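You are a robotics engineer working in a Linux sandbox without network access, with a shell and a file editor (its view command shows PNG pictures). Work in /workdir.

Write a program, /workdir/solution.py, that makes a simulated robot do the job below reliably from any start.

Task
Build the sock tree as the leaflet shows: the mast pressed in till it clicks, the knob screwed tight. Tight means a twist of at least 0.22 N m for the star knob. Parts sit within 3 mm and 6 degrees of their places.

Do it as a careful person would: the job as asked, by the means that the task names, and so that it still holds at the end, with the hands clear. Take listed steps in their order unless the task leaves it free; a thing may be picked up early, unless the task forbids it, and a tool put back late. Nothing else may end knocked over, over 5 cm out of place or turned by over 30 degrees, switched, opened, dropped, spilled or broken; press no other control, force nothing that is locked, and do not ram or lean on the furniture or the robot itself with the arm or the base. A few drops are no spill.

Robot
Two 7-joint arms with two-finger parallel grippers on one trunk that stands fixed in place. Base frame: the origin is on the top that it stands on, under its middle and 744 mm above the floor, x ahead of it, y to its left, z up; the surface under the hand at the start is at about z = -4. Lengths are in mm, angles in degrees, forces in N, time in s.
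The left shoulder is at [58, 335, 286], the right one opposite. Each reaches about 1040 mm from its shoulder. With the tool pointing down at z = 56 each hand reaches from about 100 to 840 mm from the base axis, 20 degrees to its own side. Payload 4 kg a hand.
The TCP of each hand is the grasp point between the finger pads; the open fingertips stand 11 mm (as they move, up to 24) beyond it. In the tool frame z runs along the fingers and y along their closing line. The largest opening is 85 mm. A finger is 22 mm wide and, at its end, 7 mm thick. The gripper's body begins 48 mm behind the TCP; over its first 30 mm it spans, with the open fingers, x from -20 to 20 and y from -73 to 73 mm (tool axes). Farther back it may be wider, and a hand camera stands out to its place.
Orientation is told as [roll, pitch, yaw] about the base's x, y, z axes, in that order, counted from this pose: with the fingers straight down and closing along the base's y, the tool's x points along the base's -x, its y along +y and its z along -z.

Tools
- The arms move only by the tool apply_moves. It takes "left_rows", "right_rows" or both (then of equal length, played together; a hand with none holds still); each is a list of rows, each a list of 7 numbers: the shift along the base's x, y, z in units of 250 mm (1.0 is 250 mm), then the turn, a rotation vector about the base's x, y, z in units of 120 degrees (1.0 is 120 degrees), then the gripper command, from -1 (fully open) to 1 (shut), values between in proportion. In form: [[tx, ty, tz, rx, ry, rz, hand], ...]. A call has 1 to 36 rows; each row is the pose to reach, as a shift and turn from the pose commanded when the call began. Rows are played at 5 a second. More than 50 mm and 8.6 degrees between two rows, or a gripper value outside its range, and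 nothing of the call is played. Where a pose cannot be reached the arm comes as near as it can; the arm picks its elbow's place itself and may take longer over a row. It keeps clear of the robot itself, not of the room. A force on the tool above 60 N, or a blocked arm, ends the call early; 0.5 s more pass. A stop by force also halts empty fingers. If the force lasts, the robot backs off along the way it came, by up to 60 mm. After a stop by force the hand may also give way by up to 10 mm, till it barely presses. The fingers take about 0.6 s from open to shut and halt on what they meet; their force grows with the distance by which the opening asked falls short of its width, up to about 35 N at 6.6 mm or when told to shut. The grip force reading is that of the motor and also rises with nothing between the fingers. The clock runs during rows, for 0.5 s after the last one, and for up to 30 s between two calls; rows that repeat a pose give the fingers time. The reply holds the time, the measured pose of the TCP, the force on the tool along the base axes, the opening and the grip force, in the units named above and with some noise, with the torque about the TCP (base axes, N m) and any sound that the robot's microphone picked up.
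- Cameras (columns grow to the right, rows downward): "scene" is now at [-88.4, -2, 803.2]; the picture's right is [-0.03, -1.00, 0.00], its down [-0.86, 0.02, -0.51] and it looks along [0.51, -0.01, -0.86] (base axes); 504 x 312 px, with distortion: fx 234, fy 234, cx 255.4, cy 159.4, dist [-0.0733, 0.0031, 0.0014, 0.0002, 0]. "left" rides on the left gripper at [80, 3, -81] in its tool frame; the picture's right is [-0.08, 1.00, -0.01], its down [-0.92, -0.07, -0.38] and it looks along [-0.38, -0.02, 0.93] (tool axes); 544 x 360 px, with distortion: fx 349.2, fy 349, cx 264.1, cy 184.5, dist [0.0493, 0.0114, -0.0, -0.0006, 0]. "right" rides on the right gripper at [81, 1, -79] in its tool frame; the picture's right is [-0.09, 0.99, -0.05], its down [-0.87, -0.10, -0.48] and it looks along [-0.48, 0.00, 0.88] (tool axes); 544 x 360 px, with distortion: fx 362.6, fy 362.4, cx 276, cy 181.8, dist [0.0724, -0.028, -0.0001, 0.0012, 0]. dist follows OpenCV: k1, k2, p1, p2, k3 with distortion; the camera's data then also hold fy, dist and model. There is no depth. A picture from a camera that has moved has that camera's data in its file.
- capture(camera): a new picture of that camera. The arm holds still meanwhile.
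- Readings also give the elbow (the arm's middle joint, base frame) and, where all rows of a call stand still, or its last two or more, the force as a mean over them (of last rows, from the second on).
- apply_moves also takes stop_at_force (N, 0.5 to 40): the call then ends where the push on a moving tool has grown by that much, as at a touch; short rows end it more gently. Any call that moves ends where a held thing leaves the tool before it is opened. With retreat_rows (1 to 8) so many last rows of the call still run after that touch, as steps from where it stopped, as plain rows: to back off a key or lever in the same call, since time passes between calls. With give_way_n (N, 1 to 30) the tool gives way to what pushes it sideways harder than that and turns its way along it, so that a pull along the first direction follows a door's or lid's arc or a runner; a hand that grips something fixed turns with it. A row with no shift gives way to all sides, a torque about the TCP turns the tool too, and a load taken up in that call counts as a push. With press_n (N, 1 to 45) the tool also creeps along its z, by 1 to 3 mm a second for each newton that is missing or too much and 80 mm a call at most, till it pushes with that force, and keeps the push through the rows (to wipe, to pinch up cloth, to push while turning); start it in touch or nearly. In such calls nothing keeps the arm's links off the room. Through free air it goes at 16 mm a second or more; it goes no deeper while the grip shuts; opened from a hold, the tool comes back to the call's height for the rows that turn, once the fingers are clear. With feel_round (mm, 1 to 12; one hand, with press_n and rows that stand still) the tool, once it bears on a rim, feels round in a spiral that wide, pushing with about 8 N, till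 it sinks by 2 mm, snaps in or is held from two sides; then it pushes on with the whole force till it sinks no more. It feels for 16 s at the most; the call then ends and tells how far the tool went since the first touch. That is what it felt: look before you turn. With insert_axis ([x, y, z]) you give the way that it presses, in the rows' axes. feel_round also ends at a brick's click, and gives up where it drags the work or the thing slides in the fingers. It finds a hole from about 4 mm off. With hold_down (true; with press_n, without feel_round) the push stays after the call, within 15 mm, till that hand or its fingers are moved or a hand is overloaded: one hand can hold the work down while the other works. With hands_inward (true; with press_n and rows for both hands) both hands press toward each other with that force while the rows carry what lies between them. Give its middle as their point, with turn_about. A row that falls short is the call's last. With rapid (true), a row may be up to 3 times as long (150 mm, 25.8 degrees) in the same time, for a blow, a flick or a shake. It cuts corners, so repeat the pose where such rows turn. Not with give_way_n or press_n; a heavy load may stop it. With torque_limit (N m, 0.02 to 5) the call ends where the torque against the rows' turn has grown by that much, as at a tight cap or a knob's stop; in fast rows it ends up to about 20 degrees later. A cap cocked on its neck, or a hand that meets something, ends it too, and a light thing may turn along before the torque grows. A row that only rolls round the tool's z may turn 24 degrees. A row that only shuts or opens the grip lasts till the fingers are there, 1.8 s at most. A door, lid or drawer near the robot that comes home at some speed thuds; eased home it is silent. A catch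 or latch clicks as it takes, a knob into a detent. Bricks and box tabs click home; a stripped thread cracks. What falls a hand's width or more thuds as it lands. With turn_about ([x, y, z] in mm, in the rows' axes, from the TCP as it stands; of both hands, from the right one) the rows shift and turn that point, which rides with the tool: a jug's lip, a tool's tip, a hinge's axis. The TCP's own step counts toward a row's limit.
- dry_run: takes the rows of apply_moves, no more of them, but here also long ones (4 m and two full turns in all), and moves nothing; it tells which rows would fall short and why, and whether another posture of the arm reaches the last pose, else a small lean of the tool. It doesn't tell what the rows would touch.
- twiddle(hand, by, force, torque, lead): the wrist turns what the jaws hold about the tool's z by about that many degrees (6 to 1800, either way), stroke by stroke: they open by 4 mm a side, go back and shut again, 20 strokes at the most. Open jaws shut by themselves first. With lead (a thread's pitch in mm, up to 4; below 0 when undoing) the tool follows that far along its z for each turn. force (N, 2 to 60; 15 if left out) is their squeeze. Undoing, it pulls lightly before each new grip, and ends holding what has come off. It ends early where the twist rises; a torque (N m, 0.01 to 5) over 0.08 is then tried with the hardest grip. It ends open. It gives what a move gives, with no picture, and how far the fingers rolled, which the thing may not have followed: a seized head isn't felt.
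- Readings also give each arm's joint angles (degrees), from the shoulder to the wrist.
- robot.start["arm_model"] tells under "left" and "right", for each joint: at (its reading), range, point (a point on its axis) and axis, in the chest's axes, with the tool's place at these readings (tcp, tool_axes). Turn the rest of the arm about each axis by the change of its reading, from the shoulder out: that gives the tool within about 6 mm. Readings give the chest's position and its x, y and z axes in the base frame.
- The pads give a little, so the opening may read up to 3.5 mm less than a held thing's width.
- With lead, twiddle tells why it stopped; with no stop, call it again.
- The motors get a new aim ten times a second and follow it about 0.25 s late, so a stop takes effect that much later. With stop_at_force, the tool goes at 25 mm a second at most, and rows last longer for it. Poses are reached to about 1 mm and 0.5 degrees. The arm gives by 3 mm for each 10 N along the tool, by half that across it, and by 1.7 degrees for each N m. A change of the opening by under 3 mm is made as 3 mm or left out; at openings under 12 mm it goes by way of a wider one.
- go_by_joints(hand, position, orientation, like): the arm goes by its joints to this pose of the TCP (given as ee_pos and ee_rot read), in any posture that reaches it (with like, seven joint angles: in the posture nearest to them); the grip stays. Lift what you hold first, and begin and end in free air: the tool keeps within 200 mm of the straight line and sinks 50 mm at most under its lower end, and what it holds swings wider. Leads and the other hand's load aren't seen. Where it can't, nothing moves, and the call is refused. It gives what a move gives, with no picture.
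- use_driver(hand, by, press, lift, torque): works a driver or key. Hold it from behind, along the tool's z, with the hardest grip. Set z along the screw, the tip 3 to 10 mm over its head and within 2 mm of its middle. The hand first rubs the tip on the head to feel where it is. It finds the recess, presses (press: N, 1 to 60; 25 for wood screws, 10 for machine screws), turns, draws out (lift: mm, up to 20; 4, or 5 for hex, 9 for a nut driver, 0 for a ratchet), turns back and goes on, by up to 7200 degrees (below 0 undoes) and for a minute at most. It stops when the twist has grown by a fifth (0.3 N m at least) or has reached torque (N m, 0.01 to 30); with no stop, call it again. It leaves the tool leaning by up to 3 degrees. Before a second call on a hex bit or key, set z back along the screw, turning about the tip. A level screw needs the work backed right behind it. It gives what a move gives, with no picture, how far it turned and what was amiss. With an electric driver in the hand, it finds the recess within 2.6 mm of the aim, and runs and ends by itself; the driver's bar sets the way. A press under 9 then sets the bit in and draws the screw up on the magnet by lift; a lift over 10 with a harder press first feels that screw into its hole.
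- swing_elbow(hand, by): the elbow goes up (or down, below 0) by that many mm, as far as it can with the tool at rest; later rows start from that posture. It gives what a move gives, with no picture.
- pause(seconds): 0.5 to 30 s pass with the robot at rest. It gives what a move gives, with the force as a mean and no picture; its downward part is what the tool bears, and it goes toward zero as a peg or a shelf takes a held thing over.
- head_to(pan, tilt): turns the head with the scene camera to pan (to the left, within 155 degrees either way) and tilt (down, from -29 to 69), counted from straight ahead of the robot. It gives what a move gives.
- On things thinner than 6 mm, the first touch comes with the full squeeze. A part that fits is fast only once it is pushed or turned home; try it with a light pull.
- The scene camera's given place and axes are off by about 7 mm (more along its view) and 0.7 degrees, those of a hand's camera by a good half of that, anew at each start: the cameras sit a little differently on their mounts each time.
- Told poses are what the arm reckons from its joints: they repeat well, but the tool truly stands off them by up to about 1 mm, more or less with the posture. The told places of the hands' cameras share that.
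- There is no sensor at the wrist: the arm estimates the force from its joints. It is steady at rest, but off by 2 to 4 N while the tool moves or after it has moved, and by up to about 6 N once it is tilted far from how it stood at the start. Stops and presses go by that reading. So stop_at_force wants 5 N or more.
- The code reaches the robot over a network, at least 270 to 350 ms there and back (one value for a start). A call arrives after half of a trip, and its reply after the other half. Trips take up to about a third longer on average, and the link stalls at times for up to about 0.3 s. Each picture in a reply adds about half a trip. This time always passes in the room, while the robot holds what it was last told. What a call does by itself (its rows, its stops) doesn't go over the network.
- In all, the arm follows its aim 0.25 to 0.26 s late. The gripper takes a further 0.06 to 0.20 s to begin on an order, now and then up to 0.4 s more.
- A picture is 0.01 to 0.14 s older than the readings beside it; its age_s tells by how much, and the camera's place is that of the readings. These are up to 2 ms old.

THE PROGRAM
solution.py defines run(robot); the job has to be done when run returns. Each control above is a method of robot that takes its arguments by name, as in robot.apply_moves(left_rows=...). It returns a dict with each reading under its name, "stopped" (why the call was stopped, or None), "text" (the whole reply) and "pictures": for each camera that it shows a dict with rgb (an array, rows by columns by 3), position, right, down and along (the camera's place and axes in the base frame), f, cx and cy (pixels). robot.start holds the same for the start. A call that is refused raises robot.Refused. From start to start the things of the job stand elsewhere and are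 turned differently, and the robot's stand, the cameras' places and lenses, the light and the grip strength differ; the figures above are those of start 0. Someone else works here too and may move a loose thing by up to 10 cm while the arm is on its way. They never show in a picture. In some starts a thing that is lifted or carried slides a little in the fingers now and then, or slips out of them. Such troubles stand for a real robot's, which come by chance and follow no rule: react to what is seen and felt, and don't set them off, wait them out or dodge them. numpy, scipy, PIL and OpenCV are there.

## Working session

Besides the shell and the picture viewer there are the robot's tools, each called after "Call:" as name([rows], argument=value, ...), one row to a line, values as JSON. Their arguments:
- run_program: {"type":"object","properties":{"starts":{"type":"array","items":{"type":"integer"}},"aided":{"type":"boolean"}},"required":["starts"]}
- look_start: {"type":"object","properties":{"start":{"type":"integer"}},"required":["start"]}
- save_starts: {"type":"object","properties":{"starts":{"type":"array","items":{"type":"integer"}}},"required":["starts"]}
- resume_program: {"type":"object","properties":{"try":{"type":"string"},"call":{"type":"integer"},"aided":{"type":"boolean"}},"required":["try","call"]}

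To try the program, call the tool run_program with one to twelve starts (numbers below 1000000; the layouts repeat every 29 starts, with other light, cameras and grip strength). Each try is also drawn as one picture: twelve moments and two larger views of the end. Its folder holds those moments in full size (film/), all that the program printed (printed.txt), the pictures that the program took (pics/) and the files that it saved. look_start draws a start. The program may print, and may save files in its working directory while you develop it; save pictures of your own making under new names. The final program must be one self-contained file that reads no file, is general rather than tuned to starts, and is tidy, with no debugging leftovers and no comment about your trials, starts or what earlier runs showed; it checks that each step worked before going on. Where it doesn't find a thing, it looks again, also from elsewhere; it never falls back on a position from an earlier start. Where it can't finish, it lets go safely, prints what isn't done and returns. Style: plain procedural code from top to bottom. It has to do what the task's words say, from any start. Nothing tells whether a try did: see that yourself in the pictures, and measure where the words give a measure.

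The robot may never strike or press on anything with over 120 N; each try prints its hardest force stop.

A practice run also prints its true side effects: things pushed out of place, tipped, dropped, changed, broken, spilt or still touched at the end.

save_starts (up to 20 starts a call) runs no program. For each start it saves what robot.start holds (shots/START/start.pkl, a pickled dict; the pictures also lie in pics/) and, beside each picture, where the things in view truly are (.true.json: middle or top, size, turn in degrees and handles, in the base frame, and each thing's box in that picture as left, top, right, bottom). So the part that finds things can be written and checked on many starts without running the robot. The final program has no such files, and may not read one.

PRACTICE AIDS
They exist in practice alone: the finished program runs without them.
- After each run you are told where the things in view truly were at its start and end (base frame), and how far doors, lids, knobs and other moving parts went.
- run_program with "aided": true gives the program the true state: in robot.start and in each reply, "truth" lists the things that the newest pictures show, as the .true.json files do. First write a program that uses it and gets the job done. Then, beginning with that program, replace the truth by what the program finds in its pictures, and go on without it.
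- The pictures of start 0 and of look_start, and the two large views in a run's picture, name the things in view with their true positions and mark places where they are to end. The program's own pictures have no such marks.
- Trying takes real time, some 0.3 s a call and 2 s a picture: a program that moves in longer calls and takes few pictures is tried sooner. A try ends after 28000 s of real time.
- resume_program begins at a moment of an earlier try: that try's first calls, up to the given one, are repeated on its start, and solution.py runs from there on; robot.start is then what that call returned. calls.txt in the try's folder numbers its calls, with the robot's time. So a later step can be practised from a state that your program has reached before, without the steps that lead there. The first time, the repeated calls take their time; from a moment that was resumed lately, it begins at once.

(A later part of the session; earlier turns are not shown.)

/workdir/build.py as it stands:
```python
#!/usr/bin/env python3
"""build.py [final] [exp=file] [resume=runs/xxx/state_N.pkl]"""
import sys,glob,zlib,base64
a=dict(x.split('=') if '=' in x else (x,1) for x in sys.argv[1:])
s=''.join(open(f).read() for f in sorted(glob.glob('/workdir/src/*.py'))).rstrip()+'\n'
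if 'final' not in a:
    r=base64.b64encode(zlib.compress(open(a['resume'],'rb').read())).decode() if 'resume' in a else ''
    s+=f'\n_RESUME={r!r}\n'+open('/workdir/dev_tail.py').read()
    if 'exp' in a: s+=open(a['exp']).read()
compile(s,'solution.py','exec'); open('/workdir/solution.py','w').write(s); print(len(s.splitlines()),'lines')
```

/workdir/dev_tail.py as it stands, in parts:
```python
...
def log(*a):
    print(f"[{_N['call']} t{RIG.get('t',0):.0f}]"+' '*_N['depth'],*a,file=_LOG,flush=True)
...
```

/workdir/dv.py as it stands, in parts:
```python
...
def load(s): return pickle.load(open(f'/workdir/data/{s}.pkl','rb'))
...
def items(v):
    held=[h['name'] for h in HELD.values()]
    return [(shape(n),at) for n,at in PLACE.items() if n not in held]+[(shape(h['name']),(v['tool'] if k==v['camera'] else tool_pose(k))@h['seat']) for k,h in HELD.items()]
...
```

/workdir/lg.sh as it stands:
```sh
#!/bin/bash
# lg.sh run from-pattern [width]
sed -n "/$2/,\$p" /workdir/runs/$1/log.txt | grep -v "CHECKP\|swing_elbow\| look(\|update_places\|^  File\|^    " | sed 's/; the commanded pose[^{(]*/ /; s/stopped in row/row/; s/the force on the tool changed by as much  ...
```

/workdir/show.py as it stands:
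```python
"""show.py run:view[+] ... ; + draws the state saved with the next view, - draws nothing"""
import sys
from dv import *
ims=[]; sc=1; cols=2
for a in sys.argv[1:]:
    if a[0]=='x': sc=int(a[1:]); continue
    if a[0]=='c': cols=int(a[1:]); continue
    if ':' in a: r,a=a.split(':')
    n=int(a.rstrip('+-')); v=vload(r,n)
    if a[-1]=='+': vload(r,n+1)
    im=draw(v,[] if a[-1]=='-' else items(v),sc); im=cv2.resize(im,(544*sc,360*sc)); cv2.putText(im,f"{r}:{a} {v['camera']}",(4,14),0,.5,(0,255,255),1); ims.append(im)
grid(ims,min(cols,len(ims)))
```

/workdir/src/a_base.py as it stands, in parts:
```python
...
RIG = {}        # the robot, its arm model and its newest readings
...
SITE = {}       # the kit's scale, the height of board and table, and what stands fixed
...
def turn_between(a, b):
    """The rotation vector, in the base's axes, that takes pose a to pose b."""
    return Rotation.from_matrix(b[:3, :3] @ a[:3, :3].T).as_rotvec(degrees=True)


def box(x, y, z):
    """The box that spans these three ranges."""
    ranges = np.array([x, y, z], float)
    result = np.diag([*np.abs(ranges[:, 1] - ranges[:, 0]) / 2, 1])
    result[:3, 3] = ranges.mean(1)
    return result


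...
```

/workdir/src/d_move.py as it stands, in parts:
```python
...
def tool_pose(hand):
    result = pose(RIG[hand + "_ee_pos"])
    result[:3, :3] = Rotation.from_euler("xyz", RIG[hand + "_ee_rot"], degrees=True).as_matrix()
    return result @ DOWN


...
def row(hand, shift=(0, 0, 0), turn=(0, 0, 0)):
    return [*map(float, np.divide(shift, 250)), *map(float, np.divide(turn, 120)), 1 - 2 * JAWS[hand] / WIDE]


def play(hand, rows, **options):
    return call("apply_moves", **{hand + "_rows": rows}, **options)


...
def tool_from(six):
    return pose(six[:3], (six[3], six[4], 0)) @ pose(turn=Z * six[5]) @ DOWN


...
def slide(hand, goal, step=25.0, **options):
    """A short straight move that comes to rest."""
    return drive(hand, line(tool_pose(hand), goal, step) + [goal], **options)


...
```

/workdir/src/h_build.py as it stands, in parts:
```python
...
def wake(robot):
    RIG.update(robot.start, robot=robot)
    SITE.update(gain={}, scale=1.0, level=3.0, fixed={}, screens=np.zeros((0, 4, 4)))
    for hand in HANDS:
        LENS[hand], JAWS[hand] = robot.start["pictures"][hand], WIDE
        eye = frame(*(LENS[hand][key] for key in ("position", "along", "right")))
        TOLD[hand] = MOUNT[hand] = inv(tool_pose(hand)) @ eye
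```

```bash
cd /workdir && sed -i 's/visible_edges(form,at,v,blockers)/visible_edges(form,at,v)/' dv.py && ./py show.py 013_start17:41 41+ 42+ 43- 013_start0:33 013_start20:41+ && ./lg.sh 013_start17 "locate(arm" | head -60
```

```text
[115 t275] locate(arm 1)
[120 t284]   detect(arm, [view38, view39]) -> [[0.66, <[ 703.7 -201.1   21.9] z[  1   1 100] x[-100   -8    2]>], [0.46, <[ 743.8 -260.     7.2] z[-22  98   1] x[-98 -22   0]>]] 3s
[120 t284] -> [view38, view39]
[120 t284] options 11 [(0.0, 'right'), (0.1, 'right'), (0.4, 'right')]
[122 t292] unmoved(arm 1, view40) -> True 
[122 t292] grasp(right, arm 1, {..}, <[ 646.4 -205.2   40.8] z[  -1   -1 -100] x[100   8  -2]>)
[123 t292]  > apply_moves {'stop_at_force': 9} STOP: None  ([646.5, -204.7, 40.6], 'F', [-1.9, -1.4, 1.7], 'M', [0.18, -0.13, -0.03], 'w', 34.0)
[124 t297] -> True
[125 t299] w 11.6 11.553326630009868 23.0
[125 t299] align(right)
[127 t303]  see_held(right, [view41]) -> 0.40 
[127 t303]  see_tree([view41], [540.7  88.4 221.9]) -> 0.63 
[129 t307]  see_held(right, [view42]) -> 0.48 
[129 t307]  see_tree([view41, view42], [540.7  88.4 221.9]) -> 0.55 
[130 t310] -> <[480.9  93.3 222.4] z[ 11  -1 -99] x[99 -8 11]>
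[130 t310] seat change <[ 2.1  0.3 -7.3] z[-11   0  99] x[99  1 11]> foot [-1.1 -0.8 -0.2]
[131 t310] > apply_moves {'stop_at_force': 7} STOP: None  ([481.1, 93.2, 221.7], 'F', [-1.9, -1.0, 5.7], 'M', [0.14, -0.32, -0.01], 'w', 11.6)
[131 t314] left to go [ 0.2 -0.1 -0.7]
[132 t314] [([478.0, 94.0, 206.0], 175.0, 23, [159.0, 254.0]), ([682.0, -272.0, 9.0], -167.0, 90, [3.0, 15.0]), ([585.0, -123.0, 26.0], 160.0, 0, [4.0, 49.0]), ([759.0, -40.0, 0.0], 101.0, 90, [-6.0, 6.0])]
[132 t314] let_go(right)
[138 t323] see_tree([view44, view45], [474.4  93.4 219.2], [5, 5, 1, 0.01, 0.01, 3]) -> 0.61 
[138 t323] refit 0.07617042208054631 <[ 1.3  3.2 -0.6] z[  2 -15  99] x[100   0  -2]> [474.8  90.4 211.3] [([458.0, 112.0, 15.0], -5.0, 88, [-7.0, 36.0]), ([682.0, -272.0, 9.0], -167.0, 90, [3.0, 15.0]), ([585.0, -123.0, 26.0], 16
[138 t323] locate(arm 2)
[142 t336]   detect(arm, [view46, view47]) -> [[0.68, <[ 644.  -144.    23.9] z[ -1  -2 100] x[-94  34   0]>]] 
[142 t336] -> [view46, view47]
[142 t336] options 6 [(0.8, 'left'), (1.0, 'right'), (1.1, 'right')]
[142 t336] TRAVEL FAILED travel(right, <[ 470. -480.  330.] z[   0    0 -100] x[98 17  0]>) [-37.5  54.5 -43.6 100.  -17.1  34.5  86.7] None
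[146 t348] unmoved(arm 2, view48) -> True 
[146 t348] grasp(left, arm 2, {..}, <[ 584.6 -122.9   49.3] z[ 25  -7 -97] x[ 91 -34  26]>)
[147 t348]  > apply_moves {'stop_at_force': 9} STOP: None  ([584.9, -122.4, 49.3], 'F', [0.8, -0.8, 0.8], 'M', [0.11, 0.14, -0.09], 'w', 33.6)
[148 t353] -> True
[149 t355] w 12.0 11.553326630009868 22.9
[149 t355] align(left)
[151 t361]  see_held(left, [view49]) -> 0.52 
[151 t361]  see_tree([view49], [559.5 104.1 221.6]) -> 0.43 
[155 t368]  see_held(left, [view50]) -> 0.61 
[155 t368]  see_tree([view49, view50], [559.5 104.1 221.6]) -> 0.40 
[156 t371] -> <[568.4 175.2 229.3] z[ -4 -34 -94] x[ -9 -94  34]>
[156 t371] seat change <[ 9.8  0.5 -4.9] z[ -8   0 100] x[100   1   8]> foot [1.1 0.9 0.1]
[157 t371] > apply_moves {'stop_at_force': 7} STOP: None  ([569.2, 174.4, 228.8], 'F', [0.5, 1.0, 4.4], 'M', [-0.18, 0.13, -0.21], 'w', 12.0)
[157 t376] left to go [ 0.8 -0.8 -0.5]
[158 t376] [([458.0, 112.0, 15.0], -5.0, 88, [-7.0, 36.0]), ([682.0, -272.0, 9.0], -167.0, 90, [3.0, 15.0]), ([569.0, 171.0, 206.0], 85.0, 25, [156.0, 256.0]), ([759.0, -40.0, 0.0], 101.0, 90, [-6.0, 6.0])]
[158 t376] let_go(left)
[160 t380] TRAVEL FAILED travel(right, <[ 470. -480.  330.] z[   0    0 -100] x[98 17  0]>) [-15.   18.7 -12.   79.9   4.   81.5  12.8] None
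[162 t383] TRAVEL FAILED travel(right, <[ 470. -480.  330.] z[   0    0 -100] x[98 17  0]>) [-15.   18.7 -12.   79.9   4.   81.5  12.8] None
[164 t388] see_tree([view52, view53], [568.2 169.6 219.5], [5, 5, 1, 0.01, 0.01, 3]) -> 0.55 
[164 t388] refit 0.015696874980728463 <[-0.7 -4.  -1.1] z[  0   1 100] x[100   6   0]> [568.1 166.8 212.4] [([458.0, 112.0, 15.0], -5.0, 88, [-7.0, 36.0]), ([682.0, -272.0, 9.0], -167.0, 90, [3.0, 15.0]), ([594.0, 228.0, 9.0], -82
```

View /workdir/tmp/a.png

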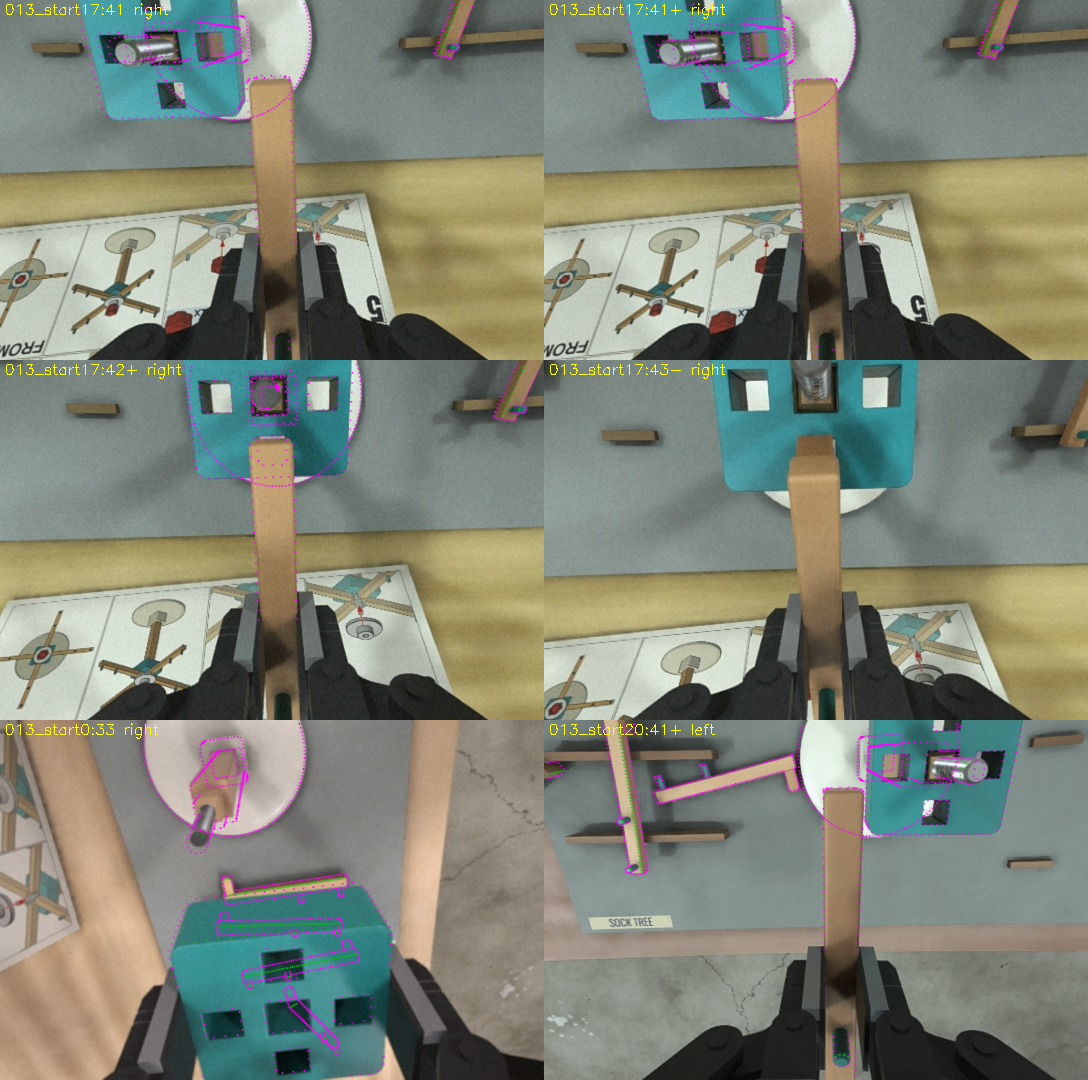

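```bash
cd /workdir && ./py show.py 013_start17:41 41+ 49 49+ x2 && ./py - <<'E'
import cv2,numpy as np
im=cv2.imread('/workdir/tmp/a.png'); h,w=720,1088
t=[im[r*h:(r+1)*h,c*w+380:c*w+720] for r in (0,1) for c in (0,1)]
cv2.imwrite('/workdir/tmp/a.png',np.hstack(t))
E
```

```text
Traceback (most recent call last):
  File "<stdin>", line 4, in <module>
ValueError: all the input array dimensions except for the concatenation axis must match exactly, but along dimension 0, the array at index 0 has size 720 and the array at index 2 has size 0
```

View /workdir/tmp/a.png

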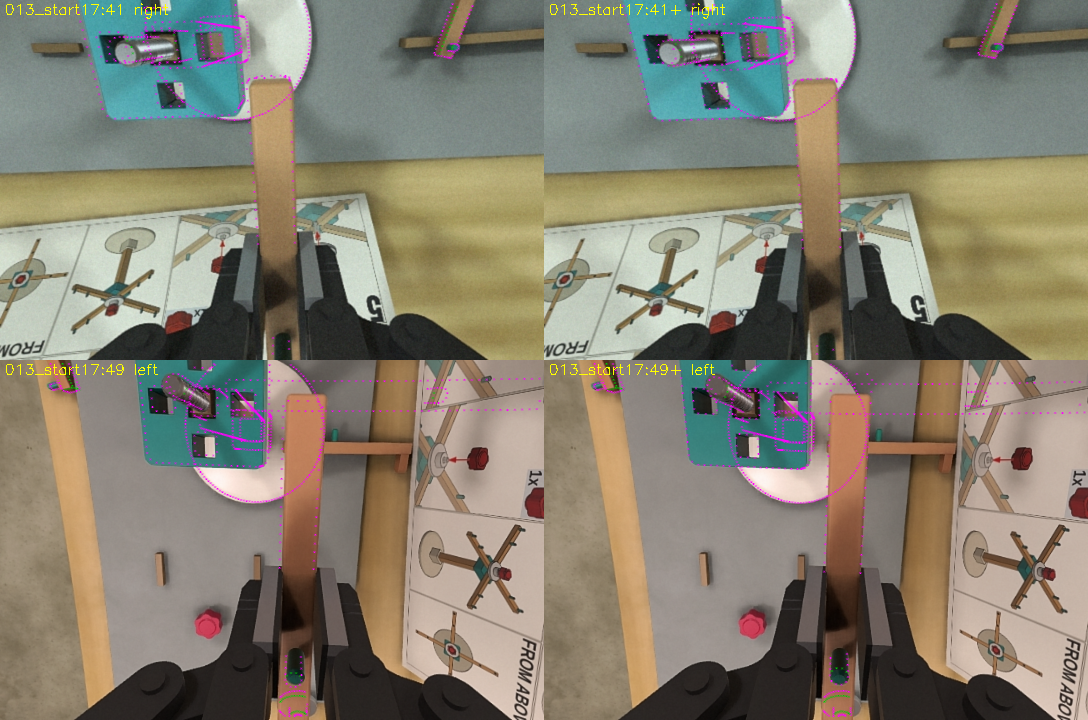

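```bash
cd /workdir && cat > tmp/e4.py <<'E'
def experiment(robot):
    wake(robot); np.set_printoptions(precision=2)
    SITE['fixed']['t']=[box((-2000,2000),(-2000,2000),(-200,100))]
    h='right'; slide(h,tool_from([500,-60,260,0,0,30]))
    t0=tool_pose(h); c=np.zeros(3)
    def step(d,n=1,tail=1,**k):
        nonlocal c
        d=np.array(d,float); play(h,[row(h,d*(i+1)/n) for i in range(n)]+[row(h,d)]*tail,**k); c=c+d; t=tool_pose(h)
        log(d,'err',t[:3,3]-t0[:3,3]-c,turn_between(t0,t))
    for d,m in (((0,0,0),3),((0,0,-1),6),((.2,0,0),6),((0,.2,0),6),((-.2,0,0),5),((0,0,-3),5),((0,0,3),3)):
        for _ in range(m): step(d)
    log('slow')
    for _ in range(4): step((0,0,-6),6,3)
    log('force')
    for _ in range(3): step((0,0,-6),6,1,stop_at_force=7)
    log(RIG['text'])
E
./build.py exp=tmp/e4.py
```

```text
1487 lines
```

Call:
run_program(starts=[0,17], aided=true)

```text
start 0: the program ran to its end; ended at 61 s after 42 calls; force stops 0; side effects: none; picture: runs/014_start0/film.png
truly, at the start (base frame, mm): square hub middle [191.0, 72.0, 17.0], turned 134.0 degrees; drying arm middle [778.0, -155.0, 14.0], turned -8.0 degrees; drying arm middle [672.0, -101.0, 29.0], turned -119.0 degrees; drying arm middle [586.0, -52.0, 11.0], turned 58.0 degrees; drying arm middle [612.0, -83.0, 29.0], turned 50.0 degrees; clamp disc middle [109.0, 105.0, 14.0], turned -104.0 degrees; wooden mast middle [324.0, 105.0, 23.0], turned -126.0 degrees; star knob middle [256.0, 240.0, 16.0], turned -41.0 degrees; sock tree leaflet middle [249.0, -208.0, 129.0], turned 140.0 degrees; sock tree foot middle [445.0, -7.0, 27.0], turned 147.0 degrees; sock tree board middle [460.0, 17.0, 11.0], turned 147.0 degrees
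truly, at the end (base frame, mm): square hub middle [191.0, 72.0, 17.0], turned 134.0 degrees; drying arm middle [778.0, -155.0, 14.0], turned -8.0 degrees; drying arm middle [672.0, -101.0, 29.0], turned -119.0 degrees; drying arm middle [586.0, -52.0, 11.0], turned 58.0 degrees; drying arm middle [612.0, -83.0, 29.0], turned 50.0 degrees; clamp disc middle [109.0, 105.0, 14.0], turned -104.0 degrees; wooden mast middle [324.0, 105.0, 23.0], turned -126.0 degrees; star knob middle [256.0, 240.0, 16.0], turned -41.0 degrees; sock tree foot middle [445.0, -7.0, 27.0], turned 147.0 degrees; sock tree board middle [460.0, 17.0, 11.0], turned 147.0 degrees; sock tree leaflet middle [249.0, -208.0, 129.0], turned 140.0 degrees
calls 42 views 0 cpu 1 t 60.4

start 17: the program ran to its end; ended at 62 s after 42 calls; force stops 0; side effects: none; picture: runs/014_start17/film.png
truly, at the start (base frame, mm): square hub middle [492.0, 350.0, 15.0], turned -8.0 degrees; drying arm middle [641.0, -206.0, 26.0], turned -176.0 degrees; drying arm middle [682.0, -272.0, 9.0], turned -167.0 degrees; drying arm middle [585.0, -123.0, 26.0], turned 160.0 degrees; drying arm middle [759.0, -40.0, 0.0], turned 101.0 degrees; clamp disc middle [534.0, 441.0, 11.0], turned -155.0 degrees; wooden mast middle [603.0, 242.0, 20.0], turned 172.0 degrees; star knob middle [635.0, 306.0, 14.0], turned 91.0 degrees; sock tree leaflet middle [291.0, 182.0, 126.0], turned 88.0 degrees; sock tree foot middle [559.0, 86.0, 25.0], turned 84.0 degrees; sock tree board middle [588.0, 83.0, 9.0], turned 84.0 degrees
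truly, at the end (base frame, mm): square hub middle [492.0, 350.0, 15.0], turned -8.0 degrees; drying arm middle [641.0, -206.0, 26.0], turned -176.0 degrees; drying arm middle [682.0, -272.0, 9.0], turned -167.0 degrees; drying arm middle [585.0, -123.0, 26.0], turned 160.0 degrees; drying arm middle [759.0, -40.0, 0.0], turned 101.0 degrees; clamp disc middle [534.0, 441.0, 11.0], turned -155.0 degrees; wooden mast middle [603.0, 242.0, 20.0], turned 172.0 degrees; star knob middle [635.0, 306.0, 14.0], turned 91.0 degrees; sock tree foot middle [559.0, 86.0, 25.0], turned 84.0 degrees; sock tree board middle [588.0, 83.0, 9.0], turned 84.0 degrees; sock tree leaflet middle [291.0, 182.0, 126.0], turned 88.0 degrees
calls 42 views 0 cpu 1 t 62.2
```

```bash
cd /workdir && grep -v "^\[[0-9]* t[0-9]*\] >" runs/014_start0/log.txt | cut -c1-400; grep err runs/014_start17/log.txt | cut -d' ' -f3-
```

```text
[2 t3] [0. 0. 0.] err [ 0.  -0.3  0.3] [ 0.05 -0.09 -0.1 ]
[3 t4] [0. 0. 0.] err [ 0.  -0.3  0.2] [ 0.   0.  -0.1]
[4 t6] [0. 0. 0.] err [ 0.  -0.3  0.2] [ 0.   0.  -0.1]
[5 t7] [ 0.  0. -1.] err [-0.2 -0.3  0. ] [ 0.   0.  -0.1]
[6 t8] [ 0.  0. -1.] err [-0.3 -0.3 -0.1] [ 0.   0.  -0.1]
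[7 t9] [ 0.  0. -1.] err [-0.3 -0.3  0.9] [ 0.   0.  -0.1]
[8 t11] [ 0.  0. -1.] err [-0.2 -0.1  0.4] [ 0.   0.  -0.1]
[9 t12] [ 0.  0. -1.] err [-0.2 -0.1  0.6] [ 0.   0.  -0.1]
[10 t13] [ 0.  0. -1.] err [-0.2  0.   0.5] [ 0.   0.  -0.1]
[11 t14] [0.2 0.  0. ] err [ 0.4 -0.1  0.4] [ 0.   0.  -0.1]
[12 t15] [0.2 0.  0. ] err [ 0.2 -0.1  0.5] [ 0.05 -0.09 -0.1 ]
[13 t17] [0.2 0.  0. ] err [-0.  -0.2  0.4] [ 0.   0.  -0.1]
[14 t18] [0.2 0.  0. ] err [-0.2 -0.1  0.4] [ 0.05 -0.09 -0.1 ]
[15 t19] [0.2 0.  0. ] err [-0.4 -0.1  0.4] [ 0.05 -0.09 -0.1 ]
[16 t20] [0.2 0.  0. ] err [ 0.5 -0.2  0.3] [ 0.   0.  -0.1]
[17 t22] [0.  0.2 0. ] err [ 0.5 -0.4  0.4] [ 0.05 -0.09 -0.1 ]
[18 t23] [0.  0.2 0. ] err [ 0.5 -0.6  0.4] [ 0.   0.  -0.1]
[19 t24] [0.  0.2 0. ] err [0.9 0.2 0.2] [ 0.   0.  -0.1]
[20 t25] [0.  0.2 0. ] err [ 0.9 -0.   0.3] [ 0.05 -0.09 -0.1 ]
[21 t26] [0.  0.2 0. ] err [ 0.9 -0.2  0.3] [ 0.   0.  -0.1]
[22 t28] [0.  0.2 0. ] err [ 0.9 -0.4  0.3] [ 0.05 -0.09 -0.1 ]
[23 t29] [-0.2  0.   0. ] err [ 1.1 -0.4  0.3] [ 0.05 -0.09 -0.1 ]
[24 t30] [-0.2  0.   0. ] err [ 0.4 -0.5  0.4] [ 0.05 -0.09 -0.1 ]
[25 t31] [-0.2  0.   0. ] err [ 0.7 -0.5  0.3] [ 0.   0.  -0.1]
[26 t32] [-0.2  0.   0. ] err [ 0.9 -0.5  0.3] [ 0.   0.  -0.1]
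[27 t34] [-0.2  0.   0. ] err [ 1.1 -0.5  0.3] [ 0.   0.  -0.1]
[28 t35] [ 0.  0. -3.] err [ 0.3 -0.1 -0.1] [ 0.05 -0.09 -0.1 ]
[29 t36] [ 0.  0. -3.] err [ 0.5 -0.4 -0.1] [ 0.   0.  -0.1]
[30 t37] [ 0.  0. -3.] err [ 0.7 -0.2  0.4] [ 0.   0.  -0.1]
[31 t38] [ 0.  0. -3.] err [ 0.5 -0.4  0.3] [ 0.   0.  -0.1]
[32 t40] [ 0.  0. -3.] err [0.6 0.2 0. ] [ 0.   0.  -0.1]
[33 t41] [0. 0. 3.] err [0.7 0.  0.2] [ 0.05 -0.09 -0.1 ]
[34 t42] [0. 0. 3.] err [0.7 0.  0.2] [ 0.05 -0.09 -0.1 ]
[35 t43] [0. 0. 3.] err [0.9 0.  0. ] [ 0.05 -0.09 -0.1 ]
[35 t43] slow
[36 t46] [ 0.  0. -6.] err [ 0.3 -0.1  0.2] [ 0.   0.  -0.1]
[37 t49] [ 0.  0. -6.] err [0.4 0.1 0.6] [ 0.   0.  -0.1]
[38 t51] [ 0.  0. -6.] err [0.5 0.1 0.4] [ 0.   0.  -0.1]
[39 t54] [ 0.  0. -6.] err [0.3 0.3 0.1] [ 0.   0.  -0.1]
[39 t54] force
[40 t56] [ 0.  0. -6.] err [ 0.4 -0.4 -0.1] [ 0.   0.  -0.1]
[41 t58] [ 0.  0. -6.] err [ 0.9 -0.4  0.2] [ 0.   0.  -0.1]
[42 t60] [ 0.  0. -6.] err [ 0.4 -0.5  0.1] [ 0.   0.  -0.1]
[42 t60] t: 60.4
left_ee_pos: [484.2, 246.6, 301.1]
left_ee_rot: [-0.1, 0.0, 0.0]
left_wrist_force: [0.1, -0.1, -0.1]
left_moment: [-0.02, 0.01, 0.0]
left_opening: 85.2
left_grip_force: 0.1
left_joint angles: [-22.7, 25.2, -51.1, 85.2, 19.7, 78.9, 150.5]
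left_elbow: [218.0, 405.0, 668.9]
right_ee_pos: [500.4, -59.3, 205.8]
right_ee_rot: [-0.1, 0.3, 29.7]
right_wrist_force: [1.6, -2.3, 0.3]
right_moment: [0.31, 0.35, -0.16]
right_opening: 85.2
right_grip_force: 0.1
right_joint angles: [4.4, 42.8, -51.3, 78.8, 33.4, 74.4, 152.5]
right_elbow: [341.9, -316.0, 598.0]
right joints allow a turn about the tool's z of: [360.0, -40.0]
chest position: [-0.1, -0.2, 286.0]
chest axes: [[1.0, 0.0, 0.0], [0.0, 1.0, 0.0], [0.0, 0.0, 1.0]]
head pan, tilt: [-1.6, 59.3]
[42 t60] CHECKPOINT end 42
[0. 0. 0.] err [-0.2 -0.1 -0.1] [-0.04 -0.14 -0.1 ]
[0. 0. 0.] err [-0.2 -0.1 -0.2] [-0.04 -0.14 -0.1 ]
[0. 0. 0.] err [-0.2 -0.1 -0.2] [-0.04 -0.14 -0.1 ]
[ 0.  0. -1.] err [-0.1 -0.4 -0.2] [-0.04 -0.14 -0.1 ]
[ 0.  0. -1.] err [ 0.1 -0.1  0. ] [-0.04 -0.14 -0.1 ]
[ 0.  0. -1.] err [ 0.  -0.2 -0.3] [-0.04 -0.14 -0.1 ]
[ 0.  0. -1.] err [-0.1 -0.2  0.8] [-0.04 -0.14 -0.1 ]
[ 0.  0. -1.] err [-0.1  0.   0.6] [-0.04 -0.14  0.  ]
[ 0.  0. -1.] err [-0.1 -0.1  0.3] [-0.09 -0.05 -0.1 ]
[0.2 0.  0. ] err [-0.3 -0.1  0.5] [-0.04 -0.14 -0.1 ]
[0.2 0.  0. ] err [-0.5 -0.1  0.4] [-0.04 -0.14 -0.1 ]
[0.2 0.  0. ] err [0.6 0.2 0.5] [-0.04 -0.14 -0.1 ]
[0.2 0.  0. ] err [0.4 0.2 0.5] [-0.04 -0.14 -0.1 ]
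[0.2 0.  0. ] err [0.2 0.2 0.5] [-0.04 -0.14 -0.1 ]
[0.2 0.  0. ] err [0.  0.2 0.5] [-0.04 -0.14 -0.1 ]
[0.  0.2 0. ] err [0.  0.  0.5] [-0.04 -0.14 -0.1 ]
[0.  0.2 0. ] err [ 0.  -0.2  0.5] [-0.04 -0.14 -0.1 ]
[0.  0.2 0. ] err [ 0.  -0.4  0.5] [-0.04 -0.14 -0.1 ]
[0.  0.2 0. ] err [ 0.  -0.6  0.5] [-0.04 -0.14 -0.1 ]
[0.  0.2 0. ] err [-0.3  0.1  0.2] [-0.04 -0.14  0.  ]
[0.  0.2 0. ] err [-0.3 -0.2  0.3] [-0.04 -0.14  0.  ]
[-0.2  0.   0. ] err [-0.1 -0.2  0.3] [-0.04 -0.14 -0.1 ]
[-0.2  0.   0. ] err [ 0.1 -0.2  0.3] [-0.04 -0.14 -0.1 ]
[-0.2  0.   0. ] err [ 0.3 -0.2  0.3] [-0.04 -0.14 -0.1 ]
[-0.2  0.   0. ] err [ 0.5 -0.2  0.3] [-0.04 -0.14 -0.1 ]
[-0.2  0.   0. ] err [-0.2 -0.1  0.4] [-0.04 -0.14  0.  ]
[ 0.  0. -3.] err [-0.1 -0.2  0.1] [-0.09 -0.05 -0.1 ]
[ 0.  0. -3.] err [-0.1 -0.4  0.4] [-0.09 -0.05 -0.1 ]
[ 0.  0. -3.] err [ 0.  -0.3  0.2] [-0.04 -0.14 -0.1 ]
[ 0.  0. -3.] err [ 0.  -0.2  0.2] [-0.04 -0.14 -0.1 ]
[ 0.  0. -3.] err [-0.2 -0.4 -0. ] [-0.09 -0.05 -0.1 ]
[0. 0. 3.] err [ 0.2 -0.4  0.8] [-0.04 -0.14 -0.1 ]
[0. 0. 3.] err [-0.1 -0.4 -0. ] [-0.04 -0.14 -0.1 ]
[0. 0. 3.] err [-0.2 -0.2 -0. ] [-0.04 -0.14  0.  ]
[ 0.  0. -6.] err [0.3 0.  0.8] [-0.04 -0.14 -0.1 ]
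[ 0.  0. -6.] err [0.3 0.1 0.5] [-0.04 -0.14 -0.1 ]
[ 0.  0. -6.] err [ 0.5 -0.5  0.1] [-0.09 -0.05 -0.1 ]
[ 0.  0. -6.] err [ 0.3 -0.5  0.6] [-0.04 -0.14 -0.1 ]
[ 0.  0. -6.] err [ 0.1 -0.5 -0.3] [-0.09 -0.05 -0.1 ]
[ 0.  0. -6.] err [ 0.  -0.4  0.1] [-0.09 -0.05 -0.1 ]
[ 0.  0. -6.] err [-0.1 -0.4  0.2] [-0.04 -0.14 -0.1 ]
```

```bash
cd /workdir && ls shots | tr '\n' ' '; ls shots/0 shots/0/pics; ./py - <<'E'
import json,glob,numpy as np
for s in range(29):
    T={}
    for f in glob.glob(f'shots/{s}/pics/*.true.json'):
        d=json.load(open(f)); d=d if isinstance(d,list) else d.get('things',d)
        for t in d:
            T[t['name']]=t
    f=[t for n,t in T.items() if 'foot' in n]
    if f:
        c=np.array(f[0]['centre']); print(s,c[:2],f[0]['yaw'],round(np.hypot(c[0]-60,c[1]-330)),round(np.hypot(c[0]-60,c[1]+330)),end=' | ')
E
```

```text
0 1 10 11 12 13 14 15 16 17 18 19 2 20 21 22 23 24 25 26 27 28 3 4 5 6 7 8 9 shots/0:
pics
start.pkl

shots/0/pics:
000_left.json
000_left.png
000_left.true.json
000_right.json
000_right.png
000_right.true.json
000_scene.json
000_scene.png
000_scene.true.json
0 [445.  -7.] 147.0 512 503 | 1 [411. -34.] 84.0 506 459 | 2 [376. -27.] 147.0 477 438 | 3 [418. -84.] 78.0 547 434 | 4 [441. -41.] 129.0 532 478 | 5 [448.  -8.] 93.0 515 504 | 6 [449. -51.] 141.0 545 479 | 7 [ 500. -120.] 7.0 629 488 | 8 [501.  -6.] 97.0 554 547 | 9 [566. -74.] 96.0 647 567 | 10 [535. -19.] 87.0 589 568 | 11 [535.  24.] 100.0 565 592 | 12 [560. -79.] 94.0 646 559 | 13 [553. -59.] 89.0 628 563 | 14 [426. -26.] 135.0 511 476 | 15 [464.  21.] 96.0 509 535 | 16 [448. -62.] 125.0 552 472 | 17 [559.  86.] 84.0 555 650 | 18 [505. -60.] 94.0 592 521 | 19 [472. -11.] 130.0 535 521 | 20 [426.  59.] 147.0 455 534 | 21 [561.  56.] 82.0 571 632 | 22 [494. -39.]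 15.0 570 523 | 23 [569. -10.] 102.0 612 601 | 24 [375.  12.] 143.0 448 465 | 25 [448. -46.] 136.0 540 481 | 26 [552.   0.] 79.0 592 592 | 27 [505. -25.] 124.0 569 539 | 28 [440. -31.] 127.0 524 484 | 
```

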